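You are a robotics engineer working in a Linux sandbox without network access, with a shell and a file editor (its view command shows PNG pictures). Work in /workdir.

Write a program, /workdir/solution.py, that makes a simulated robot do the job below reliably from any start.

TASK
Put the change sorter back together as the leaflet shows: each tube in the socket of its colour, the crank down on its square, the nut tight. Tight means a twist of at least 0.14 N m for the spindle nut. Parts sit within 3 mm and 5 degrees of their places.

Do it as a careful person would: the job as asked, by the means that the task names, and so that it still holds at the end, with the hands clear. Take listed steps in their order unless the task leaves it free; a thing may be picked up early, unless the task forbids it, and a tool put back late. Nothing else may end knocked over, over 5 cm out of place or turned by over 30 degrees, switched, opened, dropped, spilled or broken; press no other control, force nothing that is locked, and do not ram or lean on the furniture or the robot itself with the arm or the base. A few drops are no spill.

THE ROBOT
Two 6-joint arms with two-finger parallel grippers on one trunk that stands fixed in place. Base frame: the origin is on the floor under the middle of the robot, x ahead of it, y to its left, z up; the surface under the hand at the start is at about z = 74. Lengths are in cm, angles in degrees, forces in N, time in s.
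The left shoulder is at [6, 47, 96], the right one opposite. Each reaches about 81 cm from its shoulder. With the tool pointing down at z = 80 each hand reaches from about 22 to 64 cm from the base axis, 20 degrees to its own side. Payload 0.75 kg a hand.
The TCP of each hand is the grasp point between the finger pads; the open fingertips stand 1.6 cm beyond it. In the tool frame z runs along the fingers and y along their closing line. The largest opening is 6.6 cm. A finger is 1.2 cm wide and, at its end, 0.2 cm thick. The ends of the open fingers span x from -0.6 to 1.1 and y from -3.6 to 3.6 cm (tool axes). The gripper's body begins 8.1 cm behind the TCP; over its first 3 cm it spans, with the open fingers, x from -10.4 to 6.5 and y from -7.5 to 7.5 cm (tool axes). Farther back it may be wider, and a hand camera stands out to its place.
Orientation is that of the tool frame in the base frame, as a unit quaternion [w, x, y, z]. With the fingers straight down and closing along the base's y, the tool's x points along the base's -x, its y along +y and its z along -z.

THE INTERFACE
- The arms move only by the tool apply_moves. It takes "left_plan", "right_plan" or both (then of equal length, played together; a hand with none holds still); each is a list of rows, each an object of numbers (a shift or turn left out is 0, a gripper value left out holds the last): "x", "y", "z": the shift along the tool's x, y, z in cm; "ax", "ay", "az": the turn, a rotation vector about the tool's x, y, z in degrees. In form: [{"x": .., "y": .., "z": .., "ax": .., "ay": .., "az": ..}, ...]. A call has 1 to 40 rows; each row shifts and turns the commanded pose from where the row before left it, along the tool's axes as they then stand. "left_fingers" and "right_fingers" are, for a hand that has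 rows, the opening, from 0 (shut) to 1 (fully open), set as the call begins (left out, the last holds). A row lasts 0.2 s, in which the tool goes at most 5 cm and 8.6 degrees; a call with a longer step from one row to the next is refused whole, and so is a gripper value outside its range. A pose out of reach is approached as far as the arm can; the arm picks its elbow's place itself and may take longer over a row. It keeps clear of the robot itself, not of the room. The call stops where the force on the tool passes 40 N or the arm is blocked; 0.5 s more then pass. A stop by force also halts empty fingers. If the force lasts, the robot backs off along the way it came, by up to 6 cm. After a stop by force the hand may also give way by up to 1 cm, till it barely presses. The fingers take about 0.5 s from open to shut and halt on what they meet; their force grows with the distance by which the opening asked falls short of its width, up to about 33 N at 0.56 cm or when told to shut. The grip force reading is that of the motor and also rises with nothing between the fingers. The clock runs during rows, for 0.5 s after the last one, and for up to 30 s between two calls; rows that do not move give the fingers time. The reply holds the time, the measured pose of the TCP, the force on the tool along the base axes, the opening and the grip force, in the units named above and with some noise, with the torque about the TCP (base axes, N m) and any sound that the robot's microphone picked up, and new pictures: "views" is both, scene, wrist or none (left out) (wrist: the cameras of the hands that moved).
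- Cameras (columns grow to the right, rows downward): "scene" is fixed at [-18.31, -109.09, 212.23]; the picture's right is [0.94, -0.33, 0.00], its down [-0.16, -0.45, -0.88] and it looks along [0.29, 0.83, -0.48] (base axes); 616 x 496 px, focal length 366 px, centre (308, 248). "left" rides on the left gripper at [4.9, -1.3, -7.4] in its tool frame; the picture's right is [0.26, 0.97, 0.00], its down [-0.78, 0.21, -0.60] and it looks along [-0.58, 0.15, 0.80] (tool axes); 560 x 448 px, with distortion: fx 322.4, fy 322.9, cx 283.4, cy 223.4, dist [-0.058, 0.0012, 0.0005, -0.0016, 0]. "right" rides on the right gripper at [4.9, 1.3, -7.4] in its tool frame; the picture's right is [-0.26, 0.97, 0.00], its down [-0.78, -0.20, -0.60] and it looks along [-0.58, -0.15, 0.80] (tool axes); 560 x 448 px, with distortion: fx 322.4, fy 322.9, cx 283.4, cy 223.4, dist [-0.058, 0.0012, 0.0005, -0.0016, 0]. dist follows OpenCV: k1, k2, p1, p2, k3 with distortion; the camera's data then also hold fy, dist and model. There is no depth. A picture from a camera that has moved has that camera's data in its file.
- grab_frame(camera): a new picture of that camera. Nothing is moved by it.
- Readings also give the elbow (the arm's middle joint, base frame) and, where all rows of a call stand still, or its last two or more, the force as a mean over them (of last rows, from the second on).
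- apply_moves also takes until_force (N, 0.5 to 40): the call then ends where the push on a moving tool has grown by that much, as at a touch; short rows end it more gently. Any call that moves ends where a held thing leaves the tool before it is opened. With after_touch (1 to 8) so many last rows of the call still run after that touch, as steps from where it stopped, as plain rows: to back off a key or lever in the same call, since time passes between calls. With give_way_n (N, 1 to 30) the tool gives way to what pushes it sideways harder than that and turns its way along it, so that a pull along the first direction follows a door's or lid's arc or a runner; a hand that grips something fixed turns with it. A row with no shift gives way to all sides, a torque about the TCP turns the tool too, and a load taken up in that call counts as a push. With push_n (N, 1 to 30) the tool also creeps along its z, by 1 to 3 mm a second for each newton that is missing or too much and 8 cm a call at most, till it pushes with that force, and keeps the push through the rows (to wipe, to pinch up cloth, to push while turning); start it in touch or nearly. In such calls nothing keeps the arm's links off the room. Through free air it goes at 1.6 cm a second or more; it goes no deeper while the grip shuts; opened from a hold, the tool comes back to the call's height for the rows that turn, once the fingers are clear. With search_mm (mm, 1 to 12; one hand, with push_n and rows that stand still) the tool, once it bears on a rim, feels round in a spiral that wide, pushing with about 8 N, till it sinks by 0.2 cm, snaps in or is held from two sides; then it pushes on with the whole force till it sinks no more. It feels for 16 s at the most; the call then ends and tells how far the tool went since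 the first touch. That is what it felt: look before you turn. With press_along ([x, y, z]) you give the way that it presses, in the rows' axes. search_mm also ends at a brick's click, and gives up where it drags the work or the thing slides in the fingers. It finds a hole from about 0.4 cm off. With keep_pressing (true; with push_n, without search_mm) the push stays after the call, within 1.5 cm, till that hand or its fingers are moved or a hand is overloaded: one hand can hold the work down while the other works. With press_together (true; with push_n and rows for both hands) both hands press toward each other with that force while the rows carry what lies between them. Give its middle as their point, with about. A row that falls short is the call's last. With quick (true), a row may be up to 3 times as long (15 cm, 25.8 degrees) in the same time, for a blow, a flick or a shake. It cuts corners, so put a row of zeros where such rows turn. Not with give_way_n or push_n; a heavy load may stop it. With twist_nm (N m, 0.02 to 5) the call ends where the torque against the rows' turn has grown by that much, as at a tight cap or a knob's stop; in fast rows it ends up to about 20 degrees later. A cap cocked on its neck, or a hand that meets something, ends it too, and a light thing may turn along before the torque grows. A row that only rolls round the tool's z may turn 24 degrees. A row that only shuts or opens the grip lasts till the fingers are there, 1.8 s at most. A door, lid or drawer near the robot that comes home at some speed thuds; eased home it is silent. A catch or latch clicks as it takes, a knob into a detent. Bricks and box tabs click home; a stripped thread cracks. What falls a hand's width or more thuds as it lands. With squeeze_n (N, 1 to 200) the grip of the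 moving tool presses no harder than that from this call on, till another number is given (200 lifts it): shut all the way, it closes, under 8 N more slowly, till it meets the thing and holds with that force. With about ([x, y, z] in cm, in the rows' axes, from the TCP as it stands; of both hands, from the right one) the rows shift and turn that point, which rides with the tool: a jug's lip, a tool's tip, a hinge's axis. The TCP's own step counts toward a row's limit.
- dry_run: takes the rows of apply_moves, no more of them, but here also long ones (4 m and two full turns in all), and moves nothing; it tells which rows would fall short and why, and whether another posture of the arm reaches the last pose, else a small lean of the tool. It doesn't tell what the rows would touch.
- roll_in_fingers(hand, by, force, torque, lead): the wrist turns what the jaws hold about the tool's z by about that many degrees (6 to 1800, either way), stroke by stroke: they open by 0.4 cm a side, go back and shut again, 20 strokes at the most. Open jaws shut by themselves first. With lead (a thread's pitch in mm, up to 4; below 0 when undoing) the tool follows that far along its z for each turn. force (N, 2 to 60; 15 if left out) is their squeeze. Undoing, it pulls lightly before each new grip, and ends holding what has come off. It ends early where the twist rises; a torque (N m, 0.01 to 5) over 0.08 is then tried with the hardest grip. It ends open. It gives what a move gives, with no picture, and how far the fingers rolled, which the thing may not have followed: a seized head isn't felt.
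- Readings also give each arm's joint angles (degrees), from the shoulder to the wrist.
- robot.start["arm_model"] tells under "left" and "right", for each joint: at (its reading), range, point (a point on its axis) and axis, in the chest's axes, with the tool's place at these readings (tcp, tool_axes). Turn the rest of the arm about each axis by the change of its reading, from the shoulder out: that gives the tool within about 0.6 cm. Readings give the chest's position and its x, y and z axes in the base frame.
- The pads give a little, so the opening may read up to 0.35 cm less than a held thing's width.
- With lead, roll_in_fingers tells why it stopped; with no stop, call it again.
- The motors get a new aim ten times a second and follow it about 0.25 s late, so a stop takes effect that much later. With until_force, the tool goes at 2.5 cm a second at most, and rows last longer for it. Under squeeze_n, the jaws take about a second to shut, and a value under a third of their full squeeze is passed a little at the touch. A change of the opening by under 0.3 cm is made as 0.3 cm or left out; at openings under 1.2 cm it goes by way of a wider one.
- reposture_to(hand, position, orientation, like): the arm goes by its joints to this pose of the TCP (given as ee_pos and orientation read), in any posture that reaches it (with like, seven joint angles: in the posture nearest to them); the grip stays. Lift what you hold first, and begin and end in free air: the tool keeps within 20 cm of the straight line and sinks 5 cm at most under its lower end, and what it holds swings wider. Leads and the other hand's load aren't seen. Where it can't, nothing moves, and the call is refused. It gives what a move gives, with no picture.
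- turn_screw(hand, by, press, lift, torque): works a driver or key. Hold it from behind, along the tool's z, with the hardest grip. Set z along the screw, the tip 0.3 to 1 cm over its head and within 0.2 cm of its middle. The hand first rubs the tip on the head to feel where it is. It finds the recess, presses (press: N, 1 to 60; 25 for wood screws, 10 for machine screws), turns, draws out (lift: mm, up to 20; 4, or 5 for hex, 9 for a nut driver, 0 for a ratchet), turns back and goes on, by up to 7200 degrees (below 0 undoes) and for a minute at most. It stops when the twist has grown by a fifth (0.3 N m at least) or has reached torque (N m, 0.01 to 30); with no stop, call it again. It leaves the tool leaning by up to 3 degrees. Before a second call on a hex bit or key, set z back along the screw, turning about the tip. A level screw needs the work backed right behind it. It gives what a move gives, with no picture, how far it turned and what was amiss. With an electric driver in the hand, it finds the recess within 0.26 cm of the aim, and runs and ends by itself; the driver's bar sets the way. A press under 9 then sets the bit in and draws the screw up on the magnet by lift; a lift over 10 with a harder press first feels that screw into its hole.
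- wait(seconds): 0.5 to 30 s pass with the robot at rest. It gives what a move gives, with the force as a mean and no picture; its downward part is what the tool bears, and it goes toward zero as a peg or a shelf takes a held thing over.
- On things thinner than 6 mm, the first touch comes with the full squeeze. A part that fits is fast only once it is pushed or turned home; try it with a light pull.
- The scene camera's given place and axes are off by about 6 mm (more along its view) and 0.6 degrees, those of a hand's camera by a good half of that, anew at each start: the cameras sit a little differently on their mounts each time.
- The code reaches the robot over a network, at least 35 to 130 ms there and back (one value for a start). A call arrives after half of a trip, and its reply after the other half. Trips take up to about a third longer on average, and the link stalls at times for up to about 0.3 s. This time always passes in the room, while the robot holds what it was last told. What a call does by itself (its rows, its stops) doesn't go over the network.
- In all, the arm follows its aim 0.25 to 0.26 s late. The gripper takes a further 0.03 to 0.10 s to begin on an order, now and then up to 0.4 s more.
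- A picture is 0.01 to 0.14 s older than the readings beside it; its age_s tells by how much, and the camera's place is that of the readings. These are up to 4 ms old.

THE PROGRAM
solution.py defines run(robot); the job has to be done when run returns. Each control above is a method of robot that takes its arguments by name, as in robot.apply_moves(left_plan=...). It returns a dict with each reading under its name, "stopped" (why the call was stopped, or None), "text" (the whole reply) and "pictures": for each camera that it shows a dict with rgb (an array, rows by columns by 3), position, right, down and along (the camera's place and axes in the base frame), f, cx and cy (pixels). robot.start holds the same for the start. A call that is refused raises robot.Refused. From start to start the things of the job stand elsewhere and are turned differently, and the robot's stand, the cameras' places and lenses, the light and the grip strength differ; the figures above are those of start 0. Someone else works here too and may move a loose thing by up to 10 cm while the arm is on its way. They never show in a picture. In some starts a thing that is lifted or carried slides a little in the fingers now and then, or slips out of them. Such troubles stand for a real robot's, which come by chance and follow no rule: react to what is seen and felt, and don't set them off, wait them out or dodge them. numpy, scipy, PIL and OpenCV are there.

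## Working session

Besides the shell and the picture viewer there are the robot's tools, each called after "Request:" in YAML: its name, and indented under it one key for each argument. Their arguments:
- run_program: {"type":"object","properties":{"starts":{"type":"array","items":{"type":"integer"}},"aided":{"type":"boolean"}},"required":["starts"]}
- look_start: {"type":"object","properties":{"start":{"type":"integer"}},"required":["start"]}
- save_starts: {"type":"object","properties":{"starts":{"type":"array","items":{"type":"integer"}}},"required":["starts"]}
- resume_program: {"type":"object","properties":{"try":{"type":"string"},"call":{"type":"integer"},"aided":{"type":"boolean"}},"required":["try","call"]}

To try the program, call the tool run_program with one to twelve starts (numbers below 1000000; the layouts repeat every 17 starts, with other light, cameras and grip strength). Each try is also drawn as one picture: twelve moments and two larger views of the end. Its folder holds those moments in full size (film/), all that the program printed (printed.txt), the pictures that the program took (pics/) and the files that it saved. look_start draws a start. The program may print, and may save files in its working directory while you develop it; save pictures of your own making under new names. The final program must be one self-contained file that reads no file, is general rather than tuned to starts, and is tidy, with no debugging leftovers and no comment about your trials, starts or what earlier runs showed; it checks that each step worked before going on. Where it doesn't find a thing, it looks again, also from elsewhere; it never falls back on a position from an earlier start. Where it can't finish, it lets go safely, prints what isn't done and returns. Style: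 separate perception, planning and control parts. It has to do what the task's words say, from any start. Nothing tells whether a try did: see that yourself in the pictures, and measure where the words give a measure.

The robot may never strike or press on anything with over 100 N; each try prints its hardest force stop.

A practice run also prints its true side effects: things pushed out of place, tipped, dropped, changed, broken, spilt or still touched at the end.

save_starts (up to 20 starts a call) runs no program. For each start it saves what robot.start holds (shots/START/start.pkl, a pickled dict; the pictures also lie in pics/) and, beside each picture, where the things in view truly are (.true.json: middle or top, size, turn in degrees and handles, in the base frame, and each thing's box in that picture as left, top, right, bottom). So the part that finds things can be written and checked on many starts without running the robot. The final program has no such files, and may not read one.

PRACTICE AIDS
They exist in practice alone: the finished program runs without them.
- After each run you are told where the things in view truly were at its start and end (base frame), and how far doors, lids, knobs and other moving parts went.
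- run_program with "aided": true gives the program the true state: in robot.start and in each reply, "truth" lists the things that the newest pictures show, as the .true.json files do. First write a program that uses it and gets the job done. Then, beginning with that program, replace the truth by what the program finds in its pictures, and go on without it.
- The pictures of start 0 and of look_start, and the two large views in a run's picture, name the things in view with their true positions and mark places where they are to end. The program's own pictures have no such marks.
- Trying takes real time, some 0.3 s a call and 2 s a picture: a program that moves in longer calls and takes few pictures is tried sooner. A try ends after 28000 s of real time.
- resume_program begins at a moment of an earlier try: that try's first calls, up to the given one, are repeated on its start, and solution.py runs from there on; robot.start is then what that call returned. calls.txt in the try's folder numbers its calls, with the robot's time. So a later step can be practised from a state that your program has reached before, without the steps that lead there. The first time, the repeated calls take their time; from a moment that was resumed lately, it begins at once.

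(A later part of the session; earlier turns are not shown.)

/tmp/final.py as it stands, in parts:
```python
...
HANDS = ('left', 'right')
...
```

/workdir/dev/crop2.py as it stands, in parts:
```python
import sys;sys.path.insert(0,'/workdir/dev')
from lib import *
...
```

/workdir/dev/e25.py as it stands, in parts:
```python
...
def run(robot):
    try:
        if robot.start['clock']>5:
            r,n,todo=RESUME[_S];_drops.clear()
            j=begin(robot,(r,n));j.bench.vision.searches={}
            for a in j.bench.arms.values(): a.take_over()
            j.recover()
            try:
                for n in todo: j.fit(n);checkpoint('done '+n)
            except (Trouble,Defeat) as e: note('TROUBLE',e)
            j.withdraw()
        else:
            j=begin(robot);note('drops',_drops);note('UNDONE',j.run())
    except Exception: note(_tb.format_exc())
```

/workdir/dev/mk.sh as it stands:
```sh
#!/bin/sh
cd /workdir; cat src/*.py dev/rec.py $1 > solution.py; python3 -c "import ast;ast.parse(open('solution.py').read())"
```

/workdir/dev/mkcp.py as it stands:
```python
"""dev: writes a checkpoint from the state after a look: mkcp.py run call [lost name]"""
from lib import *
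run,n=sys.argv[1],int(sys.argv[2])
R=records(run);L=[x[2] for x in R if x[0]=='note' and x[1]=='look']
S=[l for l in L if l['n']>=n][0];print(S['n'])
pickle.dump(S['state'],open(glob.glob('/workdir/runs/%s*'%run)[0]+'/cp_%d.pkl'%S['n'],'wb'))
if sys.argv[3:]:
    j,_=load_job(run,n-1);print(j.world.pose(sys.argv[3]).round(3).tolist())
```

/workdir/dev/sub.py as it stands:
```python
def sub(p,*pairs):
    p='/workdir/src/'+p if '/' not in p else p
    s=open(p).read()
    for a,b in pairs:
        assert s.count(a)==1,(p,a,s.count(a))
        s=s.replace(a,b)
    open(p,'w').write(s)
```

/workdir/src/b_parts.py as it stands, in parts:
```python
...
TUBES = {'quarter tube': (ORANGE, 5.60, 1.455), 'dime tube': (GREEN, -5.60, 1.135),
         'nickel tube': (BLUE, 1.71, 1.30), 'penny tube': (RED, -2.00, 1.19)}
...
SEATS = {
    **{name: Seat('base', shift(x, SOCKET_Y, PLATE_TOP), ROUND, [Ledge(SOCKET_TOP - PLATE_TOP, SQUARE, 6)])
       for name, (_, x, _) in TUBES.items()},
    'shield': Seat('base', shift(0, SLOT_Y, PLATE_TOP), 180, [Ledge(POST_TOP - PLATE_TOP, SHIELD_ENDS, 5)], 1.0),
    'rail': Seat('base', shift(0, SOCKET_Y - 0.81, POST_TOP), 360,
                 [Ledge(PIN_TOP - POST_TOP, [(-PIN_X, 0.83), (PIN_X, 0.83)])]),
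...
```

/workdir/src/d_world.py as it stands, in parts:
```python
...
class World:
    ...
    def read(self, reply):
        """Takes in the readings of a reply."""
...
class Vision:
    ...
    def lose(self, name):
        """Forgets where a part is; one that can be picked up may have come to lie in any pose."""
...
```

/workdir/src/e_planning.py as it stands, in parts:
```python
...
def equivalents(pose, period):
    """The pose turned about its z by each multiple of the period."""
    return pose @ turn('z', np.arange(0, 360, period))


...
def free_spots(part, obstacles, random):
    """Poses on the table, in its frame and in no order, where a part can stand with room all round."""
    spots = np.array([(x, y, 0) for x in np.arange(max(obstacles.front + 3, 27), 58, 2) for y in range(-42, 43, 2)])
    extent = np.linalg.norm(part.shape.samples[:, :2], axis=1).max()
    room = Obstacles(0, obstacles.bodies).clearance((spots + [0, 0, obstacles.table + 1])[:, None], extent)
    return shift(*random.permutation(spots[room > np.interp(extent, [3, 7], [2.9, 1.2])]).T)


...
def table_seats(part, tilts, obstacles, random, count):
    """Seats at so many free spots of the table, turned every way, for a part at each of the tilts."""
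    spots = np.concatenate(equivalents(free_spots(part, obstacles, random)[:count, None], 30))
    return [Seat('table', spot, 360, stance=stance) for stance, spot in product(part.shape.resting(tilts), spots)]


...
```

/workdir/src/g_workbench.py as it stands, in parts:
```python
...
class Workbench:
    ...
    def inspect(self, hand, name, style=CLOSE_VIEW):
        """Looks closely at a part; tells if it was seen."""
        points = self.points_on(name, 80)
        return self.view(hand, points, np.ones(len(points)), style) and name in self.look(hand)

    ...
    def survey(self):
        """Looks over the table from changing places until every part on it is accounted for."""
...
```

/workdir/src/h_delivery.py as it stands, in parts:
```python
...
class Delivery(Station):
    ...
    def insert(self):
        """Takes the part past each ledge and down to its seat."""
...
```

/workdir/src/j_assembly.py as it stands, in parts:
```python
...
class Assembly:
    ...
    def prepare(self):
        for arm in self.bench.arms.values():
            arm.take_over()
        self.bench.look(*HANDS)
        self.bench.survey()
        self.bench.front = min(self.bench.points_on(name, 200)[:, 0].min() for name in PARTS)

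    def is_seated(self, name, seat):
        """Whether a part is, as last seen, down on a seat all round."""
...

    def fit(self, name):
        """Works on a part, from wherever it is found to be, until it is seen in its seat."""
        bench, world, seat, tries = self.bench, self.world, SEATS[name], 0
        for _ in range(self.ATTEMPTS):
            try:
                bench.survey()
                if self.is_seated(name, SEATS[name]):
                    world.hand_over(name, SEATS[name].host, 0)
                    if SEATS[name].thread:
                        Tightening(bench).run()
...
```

```bash
cd /workdir; cat > /tmp/p.py <<'E'
import sys;sys.path.insert(0,'/workdir/dev')
from sub import sub
sub('e_planning.py',
("""    spots = np.concatenate(equivalents(free_spots(part, obstacles, random)[:count, None], 30))
""","""    spots = equivalents(free_spots(part, obstacles, random)[:count, None], 30).reshape(-1, 4, 4)
"""))
E
python3 /tmp/p.py; awk '$1>=95 && $1<=232' runs/050_start110/looks.txt | grep -o "^ *[0-9]*\|[lr]:\(quar\|nick\|base\) [0-9./!]*" | tr '\n' ' ' | sed 's/  *\([0-9][0-9][0-9]\) /\n\1 /g'; echo; sed -n 1,43p runs/050_start110/log.txt | grep -n "quarter" | cut -c1-150; cat src/f_control.py
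```

```text
 96 l:base 0.24/0.68/0.45 l:quar 0.79/0.79/0.71 l:nick 0.65/0.75/0.94 r:base 0.62/0.58/0.76 r:quar 0.72/0.80/0.97 r:nick 0.74/0.69/0.76
100 l:base 0.27/0.69/0.54 l:quar 0.42/0.85/0.62 l:nick 0.32/0.74/0.91 r:base 0.62/0.58/0.76 r:quar 0.73/0.84/0.97 r:nick 0.74/0.72/0.70
104 l:base 0.55/0.65/0.74 l:quar 0.84/0.78/0.96 l:nick 0.85/0.75/0.89 r:base 0.71/0.61/0.80 r:quar 0.73/0.82/0.97 r:nick 0.74/0.70/0.66
106 l:base 0.26/0.70/0.52
108 l:base 0.24/0.75/0.46
115 l:base 0.33/0.52/0.87
127 l:base 0.76/0.56/0.98 l:quar 0.86/0.80/0.99 l:nick 0.86/0.80/0.75
129 l:base 0.60/0.63/0.88 l:nick 0.67/0.65/0.58
131 l:base 0.70/0.57/0.93 l:quar 0.15/0.70/1.00 l:nick 0.67/0.77/0.96
135 r:base 0.23/0.60/0.96
139 l:base 0.20/0.64/0.87 l:nick 0.83/0.67/0.96
144 r:base 0.26/0.60/0.97
146 r:base 0.21/0.61/0.98
156 r:base 0.23/0.61/0.99
162 l:base 0.25/0.54/0.85
164 l:base 0.18/0.57/0.94
171 l:base 0.28/0.62/0.87 l:nick 0.25/0.72/0.87
173 l:base 0.13/0.56/0.92
175 r:base 0.27/0.61/0.91
177 r:base 0.20/0.59/0.91
183 186 l:base 0.66/0.62/0.89 l:quar 0.69/0.75/0.61 l:nick 0.69/0.65/0.70 r:base 0.38/0.72/0.88 r:nick 0.60/0.72/1.00
188 l:base 0.64/0.61/0.88 l:quar 0.69/0.69/0.28 l:nick 0.69/0.55/0.46 r:base 0.34/0.66/0.77 r:quar 0.28/0.83/1.00 r:nick 0.68/0.74/0.98
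192 l:base 0.61/0.61/0.94 l:quar 0.48/0.70/0.19! l:nick 0.49/0.48/0.26! r:base 0.32/0.67/0.83 r:quar 0.56/0.80/0.93 r:nick 0.70/0.72/0.96
194 l:base 0.64/0.59/0.87 l:quar 0.53/0.67/0.35 l:nick 0.49/0.61/0.38 r:base 0.30/0.54/0.80 r:quar 0.55/0.79/0.91 r:nick 0.51/0.73/0.90
196 l:base 0.61/0.55/0.83 l:quar 0.59/0.72/0.58 l:nick 0.60/0.66/0.50 r:base 0.24/0.52/0.76 r:quar 0.48/0.72/0.72
200 l:base 0.64/0.56/0.84 l:quar 0.61/0.15/0.22! l:nick 0.61/0.71/0.80 r:base 0.44/0.64/0.94 r:quar 0.51/0.21/0.31! r:nick 0.58/0.80/0.90
202 204
209 211 l:base 0.55/0.53/0.83 l:quar 0.18/0.28/0.00! l:nick 0.17/0.57/0.46 r:base 0.15/0.72/0.91
213 l:base 0.53/0.53/0.84 r:base 0.13/0.75/0.92
217 l:base 0.48/0.55/0.83
221 l:base 0.53/0.56/0.83 r:base 0.20/0.74/0.90
223 225
230 
5: 17   46 pick quarter tube left 6.87 lean 45 tip 0 base
6: 24   68 grip quarter tube 2.79 2.91 [0.06 -0.00 0.00 | -0.0 0.1 -0.0]
7: 26   70 station quarter tube base left 3.73 0.00
8: 31   86 CHECKPOINT hover quarter tube
9: 33   89 aimed quarter tube [0.07 0.10 1.55 | 2.4 -5.3 0.1]
10: 35   93 landed quarter tube 0 [-0.07 0.01 0.16 | 0.1 -1.5 0.1] -0.87 True
11: 36   95 home quarter tube [-0.00 -0.13 0.01 | -0.3 -0.1 0.1]
12: 39   99 released quarter tube True [0.01 -0.05 0.01 | 0.1 0.1 0.0] True
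13: 39   99 CHECKPOINT done quarter tube


# =============================================================================
# Control
# =============================================================================

HARDEST = 200       # the squeeze that sets the fingers no limit


class Trouble(Exception):
    """A step did not go as planned, and may be tried again."""


class Defeat(Exception):
    """The job cannot be finished."""


class Arm:
    """Drives one soft arm in joint angles, making up for its sag and its friction."""

    SAG = np.array([0, 1.3, 0.5, 0, 0, 0])
    FRICTION = np.array([0.25, 0.3, 0.3, 0.2, 0.25, 0.2])
    LOADED_FRICTION = np.array([0, 0.5, 0.25, 0, 0, 0])
    MOST_LAG = np.array([1.0, 0.4])
    COMMAND_LOW = np.array([-174, -103, 15, -174, -104, -174])
    COMMAND_HIGH = np.array([174, 69.8, 177, 174, 125, 174])

    def __init__(self, robot, hand, on_reply):
        self.robot, self.hand, self.on_reply = robot, hand, on_reply
        self.nominal = Linkage(hand)
        # By joint: what its sag and its friction differ from the model, and the covariance of the two.
        self.lags = np.zeros((6, 2))
        self.lag_spread = np.tile(np.diag([0.3, 0.15]) ** 2, (6, 1, 1))
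        self.reply, self.opening = robot.start, robot.start[hand + '_gripper_width']
        self.command = self.joints = read_joints(hand, robot.start)

    def note(self, reply):
        self.reply, self.joints = reply, read_joints(self.hand, reply)
        self.opening = reply[self.hand + '_gripper_width']
        self.on_reply(reply)

    def _command_for(self, joints, heading=0):
        loads = joint_loads(joints)
        sag = self.SAG * loads + self.lags[:, 0]
        friction = self.FRICTION + self.LOADED_FRICTION * np.abs(loads) + self.lags[:, 1]
        return np.clip(joints - sag + friction * heading, self.COMMAND_LOW, self.COMMAND_HIGH)

    def _learn(self, start, goal, heading):
        """Corrects each moved joint's sag and friction by where it came to rest."""
        travel, miss, stretch = np.abs(goal - start), self.joints - goal, self.nominal.stretch(goal)
        # A nearly straight arm stops short of stretching out, which tells nothing about its joints.
        miss -= np.interp(goal[2], [40, 55], [1, 0]) * (miss @ stretch) * stretch
        self.lag_spread += np.diag([0.2, 0.06]) ** 2 * min(travel[:5].max() / 40 + 0.004, 1)
        for joint in np.flatnonzero(np.abs(heading) == 1):
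            row, spread = np.array([1, -heading[joint]]), self.lag_spread[joint]
            gain = spread @ row / (row @ spread @ row + 0.17 ** 2)
            lags = self.lags[joint] + gain * np.clip(miss[joint], -1, 1)
            self.lags[joint] = np.clip(lags, -self.MOST_LAG, self.MOST_LAG)
            self.lag_spread[joint] -= np.outer(gain, row @ spread)

    def take_over(self):
        """Sets the commanded pose outright, to where it holds the arm as it stands."""
        self.command = self._command_for(self.joints)
        pose = self.nominal.tool(self.command)
        orientation = np.roll(Rotation.from_matrix(pose[:3, :3]).as_quat(), 1)
        try:
            self.note(self.robot.reposture_to(hand=self.hand, position=pose[:3, 3].tolist(),
                                              orientation=orientation.tolist()))
        except self.robot.Refused:
            self.command = self.joints

    def _rows_to(self, command):
        """Rows from the last commanded pose to this one."""
        rows = []
        for joints in self.nominal.line(self.command, command, 4.8, 8.3):
            twist = pose_twist(inverse(self.nominal.tool(self.command)) @ self.nominal.tool(joints))
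            values = np.r_[twist[:3], np.degrees(twist[3:])].tolist()
            rows.append(dict(zip(('x', 'y', 'z', 'ax', 'ay', 'az'), values)))
            self.command = joints
        return rows

    def _send(self, rows, **options):
        for first in range(0, len(rows), 40):
            last = first + 40 >= len(rows)
            chosen = {key: value for key, value in options.items() if last or key != 'views'}
            try:
                self.note(self.robot.apply_moves(**{self.hand + '_plan': rows[first:first + 40]}, **chosen))
                stop = self.reply['stopped'] or ('out of reach' in self.reply['text'] and 'a row fell short')
            except self.robot.Refused as refusal:
                stop = refusal
            if stop:
                self.take_over()
                raise Trouble(f'the {self.hand} arm was stopped ({stop})')

    def follow(self, path, dwell=1, learn=True, relax=True, **options):
        """Moves through these joint angles, one to a row, then eases off so that no joint creeps on."""
        start, rows, heading = self.joints, [], np.zeros(6)
        for previous, joints in zip([start, *path], path):
            heading = np.clip(heading + (joints - previous) / 0.12, -1, 1)
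            rows += self._rows_to(self._command_for(joints, heading))
        rows += [{}] * dwell
        if relax:
            rows += self._rows_to(self._command_for(path[-1]))
        self._send(rows, **options)
        if learn:
            self._learn(start, path[-1], heading)

    def hold(self, rows=1, **options):
        """Stands still for some rows."""
        self._send([{}] * rows, **options)

    def set_fingers(self, opening, **options):
        self.hold(3, **{self.hand + '_fingers': min(opening / FULL_OPENING, 1.0)}, **options)

    def shut(self, squeeze=HARDEST):
        self.set_fingers(0, squeeze_n=squeeze)

    def twist(self):
        """The torque about the vertical on the tool, with the joints' friction in it."""
        return self.reply[self.hand + '_wrist_torque'][2]
```

```bash
cd /workdir; cat dev/crop.py; sed -n 72,84p runs/050_start110/log.txt | cut -c1-150
```

```text
import sys;sys.path.insert(0,'/workdir/dev')
from lib import *
# usage: name half scale run:call ... crops round a part
name,half,sc=sys.argv[1],int(sys.argv[2]),float(sys.argv[3]);ims=[];lab=[]
for a in sys.argv[4:]:
    run,ns=a.split(':')
    for n in ns.split(','):
        j,p=load_job(run,int(n))
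        for pic in p:
            if not j.world.knows(name): continue
            T=j.world.pose(name,pic.hand+' camera');c=transform(T,PARTS[name].shape.centre[None])
            if c[0,2]<1: continue
            u,v=pic.lens.project(c)[0].astype(int)
            if not(0<u<560 and 0<v<448): continue
            h=int(half*12/np.linalg.norm(c))
            im=(np.clip(pic.image*.55,0,1)**.75*255).astype(np.uint8);im=cv2.getRectSubPix(im,(2*h,2*h),(float(u),float(v)))
            ims.append(cv2.resize(im,(int(2*half*sc),)*2,interpolation=cv2.INTER_CUBIC));lab.append('%s %s%s'%(run[-3:],n,pic.hand[0]))
montage(ims,4,labels=lab)
200  509 pick rail right 2.51 lean 25 tip 0 base
207  520 grip rail 0.34 0.36 [0.04 0.00 0.07 | -0.0 0.0 0.0]
209  523 station rail base right 1.49 0.00
213  533 CHECKPOINT hover rail
215  536 aimed rail [-0.04 0.00 1.82 | 0.0 0.0 -0.1]
217  540 landed rail 0 [0.03 -0.07 0.54 | -0.2 -0.4 0.1] -0.72 True
218  542 home rail [-0.02 -0.08 0.12 | -0.1 -0.2 0.3]
221  547 released rail True [0.02 -0.04 0.16 | 1.5 -0.1 -0.1] True
221  547 CHECKPOINT done rail
221  547 pick bowl right 3.34 lean 40 tip 0 base
228  562 grip bowl 0.42 0.34 [0.07 0.00 0.03 | -0.0 0.1 -0.0]
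230  565 station bowl base right 1.20 0.00
234  570 DROP bowl [ 60.16 -30.9   81.46] 0.00
```

```bash
cd /workdir; timeout 500 python3 dev/crop.py "quarter tube" 200 1 050_start110:194,196,200,211
```

```text
(no output)
```

View /workdir/v/a.png

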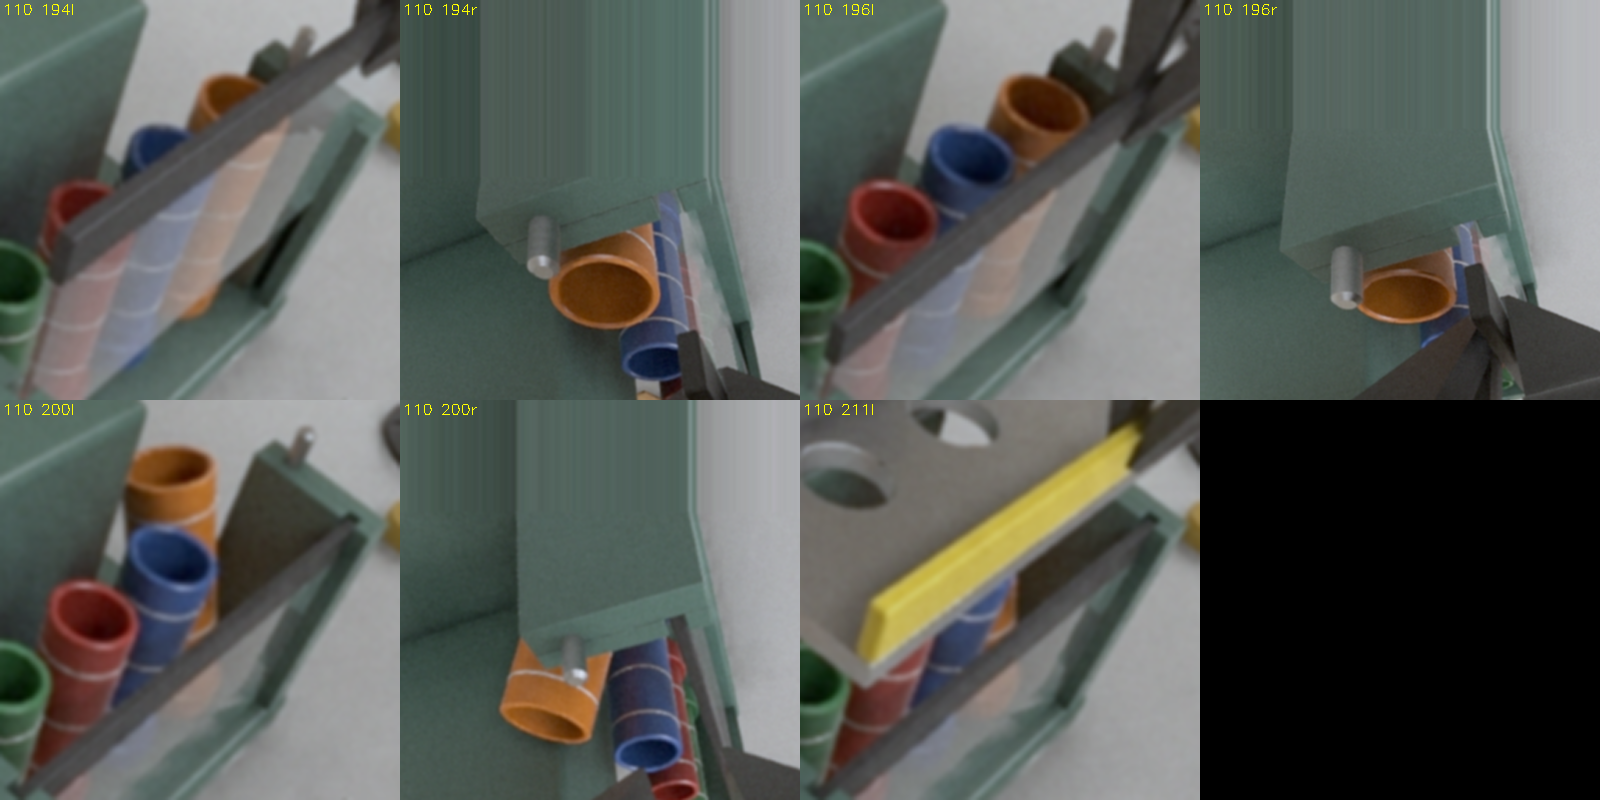

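```bash
cd /workdir; cat > dev/t_miss.py <<'E'
import re,glob,sys,collections
# misses of fitted parts at each later 'done' checkpoint, from looks.txt
N={'quar':'quarter tube','dime':'dime tube','nick':'nickel tube','penn':'penny tube','shie':'shield','rail':'rail','bowl':'bowl','disc':'disc','cran':'crank','nut':'nut'}
import numpy as np
def good(s,e,c): return e>.42 and c>np.interp(e,[.45,.6],[.5,.25])
def bad(s,e,c): return (s>.3 and e<.25) if s<.55 else (e<.4 or (e<.55 and c<.25))
tot=0
for d in sorted(glob.glob('/workdir/runs/0[345][0-9]_*')):
    if int(d.split('/')[-1][:3])<35: continue
    try: log=open(d+'/log.txt').read().splitlines();looks=open(d+'/looks.txt').read().splitlines()
    except: continue
    done={m.group(2):int(m.group(1)) for l in log if (m:=re.match(r' *(\d+) +\d+ CHECKPOINT done (.*)',l))}
    if len(done)<5: continue
    tot+=1;miss=collections.Counter();out=[]
    for l in looks:
        n=int(l.split()[0]);v=collections.defaultdict(list)
        for h,p,s,e,c in re.findall(r'([lr]):(\w+) ([\d.]+)/([\d.]+)/([\d.]+)',l):
            x=tuple(map(float,(s,e,c)));v[N.get(p)].append(True if good(*x) else False if bad(*x) else None)
        for p in v:
            if p in done and n>done[p] and not ('tube' in p and n>done.get('rail',1e9)):
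                miss[p]=0 if any(v[p]) else miss[p]+v[p].count(False)
                if miss[p] and False in v[p]: out.append('%s@%d:%d%s'%(p[:4],n,miss[p],'*' if n in done.values() else ''))
    print(d[14:],' '.join(out))
print(tot)
E
python3 dev/t_miss.py | cut -c1-220; grep -h "released shield" runs/04[15]*/log.txt runs/038*/log.txt runs/050*/log.txt | cut -c1-100 | head -50
```

```text
035_start54 
035_start58 
035_start59 
035_start66 dime@127:1
035_start70 bowl@406:2 shie@406:1 rail@406:1 cran@406:2 bowl@411:4 rail@411:2 cran@411:4 bowl@416:6 rail@416:3 cran@416:6 bowl@421:8 rail@421:4 cran@421:8 cran@427:9 bowl@429:9 cran@429:10 bowl@434:10 disc@434:1 cran@434
035_start72 
035_start74 
035_start80 nick@137:1 penn@157:1
036_start102 
036_start104 
036_start105 dime@306:1 penn@306:1
036_start106 
037_start307 dime@171:1
037_start311 quar@183:1 dime@207:1 penn@207:1 penn@209:2 penn@213:3 penn@215:4
037_start312 nick@166:1 dime@170:1
037_start314 
037_start315 rail@172:1 rail@177:2 rail@184:3 rail@186:4 rail@189:5 rail@191:6 rail@196:7 rail@198:8 rail@202:9 rail@204:10 rail@208:11 rail@210:12 rail@213:13 rail@217:14
037_start316 
037_start317 dime@164:1
037_start318 shie@311:1
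037_start319 
037_start320 dime@137:1
037_start321 
038_start324 
038_start325 bowl@449:2 rail@449:1 cran@449:2 bowl@454:4 rail@454:3 cran@454:3
038_start326 dime@126:1 penn@148:1
038_start327 
038_start328 dime@130:1
038_start329 
038_start330 
038_start331 
038_start332 
038_start333 
038_start335 
038_start337 
041_start340 quar@164:1 shie@164:1 quar@166:2 dime@166:1 nick@166:1 penn@166:1 shie@166:2
041_start342 
041_start343 
041_start344 
041_start345 quar@163:1 nick@163:1 dime@175:1 penn@175:1
041_start347 
041_start348 
041_start349 rail@189:1 rail@193:2 rail@197:3 rail@202:4
041_start350 
041_start351 quar@163:1 nick@163:1
042_start408 
042_start425 
042_start442 dime@260:1 dime@262:2 penn@262:1 dime@266:3 penn@266:2
042_start459 nick@163:1* nick@176:2 nick@178:3
045_start352 
045_start353 
045_start354 
045_start355 
045_start357 
045_start358 
045_start359 
045_start360 
045_start361 
045_start362 dime@130:1
045_start363 
050_start107 nick@163:1 quar@182:1 dime@182:1 nick@182:1 penn@182:1 quar@184:2 dime@184:2 nick@184:2 penn@184:2
050_start108 rail@329:1
050_start109 cran@773:2
050_start110 quar@200:2*
050_start111 
050_start112 dime@213:1
050_start113 
050_start115 
68
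145  329 released shield True [-0.02 0.03 -0.02 | 0.3 -0.1 0.3] True
130  271 released shield True [0.00 -0.01 -0.06 | -0.2 0.0 -0.0] True
130  294 released shield True [-0.01 0.00 -0.02 | 0.3 -0.0 -0.3] True
136  296 released shield True [0.00 -0.04 -0.08 | -0.1 0.4 -0.2] True
159  328 released shield True [0.00 0.01 -0.06 | 0.1 0.2 0.3] True
139  355 released shield True [-0.03 0.33 -0.38 | -0.7 0.5 0.7] False
141  360 released shield True [-0.00 -0.01 0.02 | 0.2 0.1 -0.1] True
132  280 released shield True [0.07 -0.64 -0.08 | -5.1 -0.1 0.3] True
149  334 released shield True [0.07 0.84 0.00 | 6.0 0.1 0.1] True
142  332 released shield True [0.00 0.52 -0.03 | 4.3 0.2 0.3] True
159  344 released shield True [0.04 0.02 -0.02 | 0.1 -0.1 -0.5] True
132  322 released shield True [0.00 0.01 -0.03 | 0.4 -0.1 -0.2] True
166  416 released shield True [0.00 -0.01 -0.08 | 0.1 -0.4 -0.3] True
146  329 released shield True [0.00 -0.03 -0.05 | -0.0 -0.1 -0.1] True
136  313 released shield True [0.00 0.00 -0.06 | -0.3 0.1 0.1] True
139  340 released shield True [-0.00 0.03 -0.01 | -0.5 0.2 -0.2] True
217  568 released shield True [0.01 0.00 -0.02 | 0.4 -0.0 0.1] True
136  323 released shield True [0.00 0.02 -0.06 | -0.0 -0.0 -0.2] True
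139  331 released shield True [-0.01 0.02 -0.04 | 0.0 -0.1 -0.5] True
134  311 released shield True [-0.00 -0.02 -0.12 | 0.1 -0.2 -0.4] True
136  323 released shield True [0.05 -0.65 -0.03 | -5.2 -0.1 -0.2] True
154  400 released shield True [0.14 1.08 -0.45 | 7.6 -3.9 -0.6] False
156  408 released shield True [-0.01 0.00 -0.07 | 0.1 -0.2 0.7] True
242  620 released shield True [-0.04 -0.51 -0.03 | -4.3 -0.4 0.3] True
243  472 released shield True [0.01 0.02 -0.09 | -0.2 -0.1 0.1] True
132  316 released shield True [-0.00 0.01 -0.08 | 0.1 -0.1 0.1] True
137  319 released shield True [-0.00 0.02 -0.09 | -0.2 -0.3 0.0] True
136  322 released shield True [0.01 -0.01 -0.10 | -0.0 0.3 -0.3] True
143  339 released shield True [-0.02 0.02 -0.03 | 0.1 -0.0 -0.1] True
138  324 released shield True [0.01 -0.01 0.02 | 0.3 -0.5 -0.1] True
134  293 released shield True [-0.00 0.01 -0.03 | -0.1 0.2 0.1] True
136  340 released shield True [0.01 -0.70 -0.02 | -5.2 -0.0 0.2] True
139  332 released shield True [0.00 0.02 -0.02 | -0.1 -0.1 0.1] True
134  302 released shield True [0.00 0.01 -0.05 | 0.2 -0.1 -0.1] True
139  334 released shield True [0.00 -0.01 -0.03 | 0.1 -0.2 -0.3] True
159  414 released shield True [0.08 -0.61 -0.03 | -4.9 -0.2 0.1] True
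273  645 released shield True [-0.01 0.71 -0.01 | 5.8 0.2 0.2] True
200  509 released shield True [-0.02 -0.60 0.07 | -4.7 1.7 -0.5] True
234  625 released shield True [0.00 0.03 -0.04 | -0.4 -0.1 -0.2] True
248  686 released shield True [-0.00 -0.00 -0.05 | -0.2 0.3 -0.0] True
173  469 released shield True [-0.01 0.01 -0.07 | 0.0 0.2 0.4] True
```

```bash
cd /workdir; cat > /tmp/p.py <<'E'
import sys;sys.path.insert(0,'/workdir/dev')
from sub import sub
sub('b_parts.py',("SHIELD_ENDS, 5)], 1.0),","SHIELD_ENDS, 5)], 1.7),"))
sub('j_assembly.py',
("""    def fit(self, name):
""","""    def refit_tubes(self):
        \"\"\"Sets in again any tube that has been knocked in its socket, for as long as the rail is not on.\"\"\"
        bench, vision = self.bench, self.bench.vision
        for name in TUBES:
            if (name in vision.fitted and 'rail' not in vision.fitted and vision.misses[name]
                    and not any(bench.inspect(hand, name) for hand in HANDS) and vision.misses[name] > 1):
                print(f'The {name} is no longer in its place.')
                del vision.fitted[name]
                vision.lose(name)
                self.fit(name)

    def fit(self, name):
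"""),
("""            try:
                bench.survey()
                if self.is_seated(name, SEATS[name]):
""","""            try:
                if not any(map(bench.held, HANDS)):
                    self.refit_tubes()
                bench.survey()
                if self.is_seated(name, SEATS[name]):
"""))
E
python3 /tmp/p.py
grep -n "DROP\|lose\|CHECKPOINT" runs/050_start108/log.txt | cut -c1-100 | tail -8;  grep -n "DROP\|lose\|CHECKPOINT" runs/050_start111/log.txt | cut -c1-100 | tail -12; cut -c1-4 runs/050_start108/looks.txt | tr '\n' ' ' | tail -c 260; echo;  cut -c1-4 runs/050_start111/looks.txt | tr '\n' ' ' | tail -c 400; sed -n '330,338p' runs/050_start108/calls.txt | cut -c1-150;  sed -n '290,297p' runs/050_start111/calls.txt | cut -c1-150
```

```text
98:261  626 CHECKPOINT hover shield
105:273  645 CHECKPOINT done shield
109:286  668 DROP rail [46.84 21.07 90.12] 0.00
111:287  668 lose rail
116:312  745 CHECKPOINT hover rail
121:320  758 CHECKPOINT done rail
125:334  783 DROP bowl [57.66 -9.92 90.91] 0.00
127:336  785 lose bowl
47:199  535 DROP shield [55.26 27.99 90.43] 0.00
49:200  536 lose shield
54:222  604 CHECKPOINT hover shield
61:234  625 CHECKPOINT done shield
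64:246  647 DROP rail [43.12 25.03 77.96] 0.00
66:247  648 lose rail
71:272  721 CHECKPOINT hover rail
76:279  733 CHECKPOINT done rail
80:293  764 DROP bowl [51.88 -9.33 91.62] 0.00
82:295  766 lose bowl
83:309  872 lose crank
88:355 1268 lose bowl
275  277  282  293  295  297  299  301  307  310  312  316  320  322  324  329  341  343  345  348  350  352  355  357  359  362  364  366  369  371  373  376  378  380  383  385  387  390  392  394  397  399  401  404  406  408  411  413  415  418  420  422  
222  226  228  230  234  236  238  253  255  257  259  261  267  270  272  275  279  281  283  288  300  302  304  307  309  311  314  316  318  321  323  325  328  330  332  335  337  339  342  344  346  349  351  353  358  360  362  365  367  369  372  374  376  379  381  383  386  388  390  393  395  397  400  402  404  407  409  411  414  416  418  421  423  425  428  430  432  435  437  439  330 776.3 s apply_moves
331 779.5 s apply_moves
332 781.2 s apply_moves
333 781.9 s reposture_to
334 783.3 s apply_moves
335 784.0 s apply_moves
336 784.8 s apply_moves
337 786.1 s apply_moves
338 788.6 s apply_moves
290 761.0 s apply_moves
291 762.0 s apply_moves
292 762.8 s reposture_to
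293 764.2 s apply_moves
294 765.0 s apply_moves
295 765.8 s apply_moves
296 767.2 s apply_moves
297 769.6 s apply_moves
```

```bash
cd /workdir; python3 dev/mkcp.py 050_start108 329; python3 dev/mkcp.py 050_start111 288; ls runs/050_start110/cp_200.pkl
sed -e "s/^RESUME=.*/RESUME={108:('050_start108',329,['bowl']),111:('050_start111',288,['bowl']),110:('050_start110',200,['rail'])}/" -e "s/r,n,todo=RESUME\[_S\];_drops.clear()/r,n,todo=RESUME[_S];_drops.clear();_skip.update(['quarter tube'] if _S==111 else [])/" dev/e25.py > dev/e27.py; sh dev/mk.sh dev/e27.py; python3 -c "import ast;ast.parse(open('/workdir/solution.py').read())"
```

```text
329
288
runs/050_start110/cp_200.pkl
```

Request:
resume_program:
  try: "050_start110"
  call: 200

```text
start 110: the program ran to its end; ended at 1422 s after 306 calls; force stops 0; side effects: none; picture: runs/051_start110/film.png
truly, at the start (base frame, cm): change sorter base middle [56.6, -4.2, 83.5], turned -112.0 degrees; dime tube middle [42.5, 19.1, 77.7], turned -168.0 degrees; penny tube middle [50.3, 36.9, 77.7], turned 16.0 degrees; nickel tube middle [33.2, 23.4, 77.7], turned 123.0 degrees; quarter tube middle [61.1, 25.5, 77.7], turned -97.0 degrees; front shield middle [68.1, 18.1, 78.2], turned -95.0 degrees; coin rail middle [36.6, 1.6, 74.8], turned -72.0 degrees; hopper bowl middle [58.9, -37.9, 75.9], turned 150.0 degrees; pocket disc middle [37.9, -35.8, 76.7], turned -169.0 degrees; hand crank middle [34.7, -17.3, 75.6], turned 97.0 degrees; spindle nut middle [40.3, -25.9, 74.7], turned -167.0 degrees; shield stand middle [68.3, 18.1, 75.1], turned -95.0 degrees
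truly, at the end (base frame, cm): change sorter base middle [56.5, -4.2, 83.5], turned -112.0 degrees; penny tube middle [52.3, -0.3, 79.7], turned 67.0 degrees; nickel tube middle [50.9, -3.8, 79.7], turned -4.0 degrees; quarter tube middle [48.5, -17.7, 77.7], turned 135.0 degrees; front shield middle [49.2, -1.3, 79.8], turned -112.0 degrees; coin rail middle [50.8, -2.0, 84.6], turned -112.0 degrees; hopper bowl middle [58.9, -37.9, 75.9], turned 150.0 degrees; pocket disc middle [37.9, -35.8, 76.7], turned -169.0 degrees; hand crank middle [34.7, -17.3, 75.6], turned 97.0 degrees; spindle nut middle [40.3, -25.9, 74.7], turned -167.0 degrees
The quarter tube is no longer in its place.
While fitting the quarter tube: there was no grasp for it.
```

Request:
resume_program:
  try: "050_start108"
  call: 334

```text
start 108: the program ran to its end; ended at 792 s after 6 calls; force stops 0; side effects: none; picture: runs/052_start108/film.png
truly, at the start (base frame, cm): change sorter base middle [56.8, 0.0, 83.5], turned -90.0 degrees; dime tube middle [43.4, -10.4, 77.7], turned -178.0 degrees; penny tube middle [49.9, 38.5, 77.7], turned 105.0 degrees; nickel tube middle [79.7, 30.7, 77.7], turned 90.0 degrees; quarter tube middle [44.3, 8.5, 77.7], turned 69.0 degrees; front shield middle [62.0, 24.8, 78.2], turned -102.0 degrees; coin rail middle [46.1, 24.2, 74.8], turned -47.0 degrees; hopper bowl middle [57.0, -21.1, 75.9], turned -86.0 degrees; pocket disc middle [48.0, -39.8, 76.7], turned -18.0 degrees; hand crank middle [42.3, -29.5, 75.6], turned 169.0 degrees; spindle nut middle [39.1, -5.3, 74.7], turned 161.0 degrees
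truly, at the end (base frame, cm): change sorter base middle [56.8, 0.0, 83.5], turned -90.0 degrees; dime tube middle [51.5, 5.5, 79.7], turned -117.0 degrees; penny tube middle [51.5, 2.0, 79.7], turned -106.0 degrees; nickel tube middle [51.5, -1.6, 79.7], turned 70.0 degrees; quarter tube middle [51.6, -5.6, 79.7], turned 111.0 degrees; front shield middle [48.9, -0.1, 79.8], turned -90.0 degrees; coin rail middle [50.6, -0.1, 84.6], turned -90.0 degrees; hopper bowl middle [57.5, -29.3, 75.9], turned 153.0 degrees; pocket disc middle [48.0, -39.8, 76.7], turned -18.0 degrees; spindle nut middle [39.1, -5.3, 74.7], turned 161.0 degrees; shield stand middle [62.0, 24.8, 75.1], turned -102.0 degrees; leaflet middle [88.5, -15.6, 87.3], turned -103.0 degrees
```

```bash
cd /workdir; cut -c1-170 runs/051_start110/log.txt; cut -c1-200 runs/052_start108/log.txt
```

```text
208  523 lose quarter tube
213  543 found quarter tube table [49.15 -7.71  2.65] z [ 0.39 -0.04  0.92] yaw 104.50 1.72
213  543 facing [56.63 -4.42] -112.34 0.47
213  543 pick quarter tube right 2.41 lean 30 tip 0 table
221  588 grip quarter tube 2.79 2.91 [0.06 0.00 0.13 | -0.0 0.3 0.0]
223  590 station quarter tube table right 0.47 0.00
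227  601 CHECKPOINT hover quarter tube
228  603 home quarter tube [-0.00 0.06 0.03 | 0.0 -0.0 -0.2]
231  608 released quarter tube True [0.01 0.07 -0.00 | -0.0 -0.0 0.0] True
231  608 facing [56.63 -4.43] -112.32 0.47
231  608 pick quarter tube right 0.67 lean 10 tip 0 table
239  648 grip quarter tube 2.77 2.91 [0.01 -0.00 -0.06 | -0.0 0.1 0.0]
241  650 station quarter tube table right 0.37 0.00
245  658 CHECKPOINT hover quarter tube
246  660 home quarter tube [0.01 -0.13 0.11 | -0.1 -0.0 0.4]
249  664 released quarter tube True [-0.02 -0.10 0.00 | 0.0 0.0 0.0] True
249  664 facing [56.63 -4.43] -112.32 0.47
249  664 pick quarter tube right 0.74 lean 10 tip 0 table
256  697 grip quarter tube 2.81 2.91 [-0.18 0.00 -0.08 | -0.0 -0.4 0.0]
258  700 station quarter tube table right 0.42 0.00
262  705 CHECKPOINT hover quarter tube
263  707 home quarter tube [0.03 -0.11 0.08 | 0.0 -0.1 -0.2]
266  712 released quarter tube True [0.09 -0.11 0.00 | -0.0 0.0 0.0] True
266  712 facing [56.63 -4.44] -112.32 0.47
268  744 trouble there was no grasp for it
270  746 facing [56.63 -4.44] -112.32 0.47
270  746 pick quarter tube right 0.69 lean 10 tip 0 table
277  778 grip quarter tube 2.73 2.91 [-0.02 0.00 -0.01 | 0.0 -0.0 0.0]
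279  780 station quarter tube table right 0.35 0.00
283  786 CHECKPOINT hover quarter tube
284  788 home quarter tube [0.17 0.07 0.08 | 0.1 -0.2 -0.1]
287  792 released quarter tube True [0.13 0.02 0.00 | -0.0 0.0 0.0] True
287  792 facing [56.63 -4.44] -112.32 0.47
287  792 pick quarter tube right 0.65 lean 10 tip 0 table
294  826 grip quarter tube 2.73 2.91 [-0.02 0.00 -0.12 | 0.0 0.1 -0.0]
296  828 station quarter tube table right 0.33 0.00
300  835 CHECKPOINT hover quarter tube
301  837 home quarter tube [-0.07 0.03 0.06 | 0.1 -0.1 -0.1]
304  841 released quarter tube True [-0.06 0.03 -0.00 | 0.0 0.0 -0.0] True
304  841 facing [56.62 -4.43] -112.30 0.47
304  841 pick quarter tube right 0.55 lean 0 tip 0 table
311  878 grip quarter tube 2.81 2.91 [0.05 0.00 -0.01 | -0.0 -0.0 0.0]
313  880 station quarter tube table right 0.33 0.00
317  886 CHECKPOINT hover quarter tube
318  888 home quarter tube [0.05 -0.04 0.04 | 0.1 0.1 -0.1]
321  892 released quarter tube True [0.08 -0.07 -0.00 | 0.0 -0.0 0.0] True
321  892 facing [56.62 -4.44] -112.30 0.47
321  892 pick quarter tube right 0.61 lean 0 tip 0 table
328  924 grip quarter tube 2.81 2.91 [0.10 0.00 -0.01 | -0.0 0.1 -0.0]
330  927 station quarter tube table right 0.44 0.00
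334  932 CHECKPOINT hover quarter tube
335  934 home quarter tube [0.09 -0.09 0.00 | -0.2 -0.1 0.1]
338  939 released quarter tube True [0.08 -0.08 0.00 | 0.0 0.0 0.0] True
338  939 facing [56.62 -4.44] -112.30 0.47
338  939 pick quarter tube right 0.56 lean 0 tip 0 table
346  982 grip quarter tube 2.75 2.91 [0.08 -0.00 -0.15 | 0.0 0.3 0.0]
348  984 station quarter tube table right 0.32 0.00
353  997 CHECKPOINT hover quarter tube
354  999 home quarter tube [-0.12 0.07 0.01 | 0.2 0.2 0.1]
357 1004 released quarter tube True [-0.08 -0.03 -0.00 | 0.0 0.0 0.0] True
357 1004 facing [56.61 -4.47] -112.30 0.47
357 1004 pick quarter tube right 0.54 lean 0 tip 0 table
364 1036 grip quarter tube 2.75 2.91 [-0.00 -0.00 -0.01 | 0.0 0.0 -0.0]
366 1038 station quarter tube table right 0.38 0.00
371 1052 CHECKPOINT hover quarter tube
372 1054 home quarter tube [0.05 0.07 0.01 | 0.2 -0.2 0.0]
375 1058 released quarter tube True [0.04 0.10 -0.00 | -0.0 0.0 0.0] True
375 1058 facing [56.59 -4.48] -112.32 0.48
375 1058 pick quarter tube right 0.68 lean 10 tip 0 table
382 1098 grip quarter tube 2.73 2.91 [0.16 -0.00 0.00 | 0.0 0.2 0.0]
384 1100 station quarter tube table right 0.38 0.00
388 1107 CHECKPOINT hover quarter tube
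389 1110 home quarter tube [-0.03 0.04 0.07 | 0.1 0.1 0.0]
392 1114 released quarter tube True [0.04 -0.00 0.00 | -0.0 0.0 0.0] True
392 1114 facing [56.66 -4.45] -112.03 0.46
392 1114 pick quarter tube right 0.65 lean 10 tip 0 table
399 1149 grip quarter tube 2.73 2.91 [0.01 -0.00 -0.07 | -0.0 -0.1 0.0]
401 1151 station quarter tube table right 0.33 0.00
405 1158 CHECKPOINT hover quarter tube
406 1160 home quarter tube [0.07 0.01 0.04 | -0.0 -0.0 0.2]
409 1164 released quarter tube True [0.08 -0.01 0.00 | 0.0 -0.0 0.0] True
409 1164 facing [56.68 -4.44] -112.16 0.46
409 1164 pick quarter tube right 0.77 lean 10 tip 0 table
416 1196 grip quarter tube 2.75 2.91 [0.01 0.00 -0.06 | -0.0 -0.2 0.0]
418 1199 station quarter tube table right 0.47 0.00
422 1206 CHECKPOINT hover quarter tube
423 1208 home quarter tube [0.10 -0.09 0.03 | -0.1 -0.2 0.0]
426 1212 released quarter tube True [0.07 -0.10 0.00 | -0.0 -0.0 0.0] True
426 1212 facing [56.66 -4.46] -112.28 0.46
426 1212 pick quarter tube right 0.68 lean 10 tip 0 table
434 1243 grip quarter tube 2.73 2.91 [0.17 -0.00 0.21 | 0.0 0.5 -0.0]
436 1246 station quarter tube table right 0.32 0.00
440 1253 CHECKPOINT hover quarter tube
441 1255 home quarter tube [0.03 0.10 0.03 | 0.3 -0.0 -0.0]
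444 1260 released quarter tube True [-0.00 0.09 -0.00 | 0.0 -0.0 0.0] True
444 1260 facing [56.66 -4.46] -112.29 0.46
444 1260 pick quarter tube right 0.61 lean 0 tip 0 table
451 1294 grip quarter tube 2.73 2.91 [-0.00 -0.00 -0.04 | 0.0 -0.0 0.0]
453 1296 station quarter tube table right 0.44 0.00
458 1309 CHECKPOINT hover quarter tube
459 1311 home quarter tube [0.10 0.03 0.04 | 0.1 -0.1 -0.0]
462 1315 released quarter tube True [0.09 0.04 0.00 | -0.0 0.0 0.0] True
462 1315 facing [56.62 -4.44] -112.30 0.47
462 1315 pick quarter tube right 0.79 lean 10 tip 0 table
469 1352 grip quarter tube 2.73 2.91 [-0.18 -0.00 -0.10 | -0.0 -0.4 -0.0]
471 1354 station quarter tube table right 0.48 0.00
475 1360 CHECKPOINT hover quarter tube
476 1362 home quarter tube [0.12 0.03 0.03 | 0.0 -0.2 0.2]
479 1366 released quarter tube True [0.10 -0.01 0.00 | -0.0 0.0 0.0] True
479 1366 DEFEAT quarter tube the quarter tube could not be fitted
479 1366 pick rail right 2.28 lean 20 tip 0 base
487 1381 grip rail 0.34 0.36 [0.03 0.00 0.04 | -0.0 0.1 -0.0]
489 1383 station rail base right 1.12 0.00
494 1397 CHECKPOINT hover rail
496 1400 aimed rail [-0.04 0.05 1.74 | 0.2 0.1 0.1]
498 1404 landed rail 0 [-0.04 -0.11 0.42 | 0.4 -0.0 -0.0] -0.84 True
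499 1405 home rail [-0.07 -0.13 0.11 | 0.3 0.2 0.1]
502 1410 released rail True [0.04 -0.03 0.08 | 1.2 -0.2 0.0] True
502 1410 CHECKPOINT done rail
333  788 lose bowl
335  792 Traceback (most recent call last):
  File "solution.py", line 2981, in run
    for n in todo: j.fit(n);checkpoint('done '+n)
                   ~~~~~^^^
  File "solution.py", line 2966, in _fit
    try: _fit0(self,name)
         ~~~~~^^^^^^^^^^^
  File "solution.py", line 2807, in fit
    bench.survey()
    ~~~~~~~~~~~~^^
  File "solution.py", line 2116, in survey
    across = self.world.pose(self.pictures[0].hand + ' camera')[:3, 3]
                             ~~~~~~~~~~~~~^^^
IndexError: list index out of range
```

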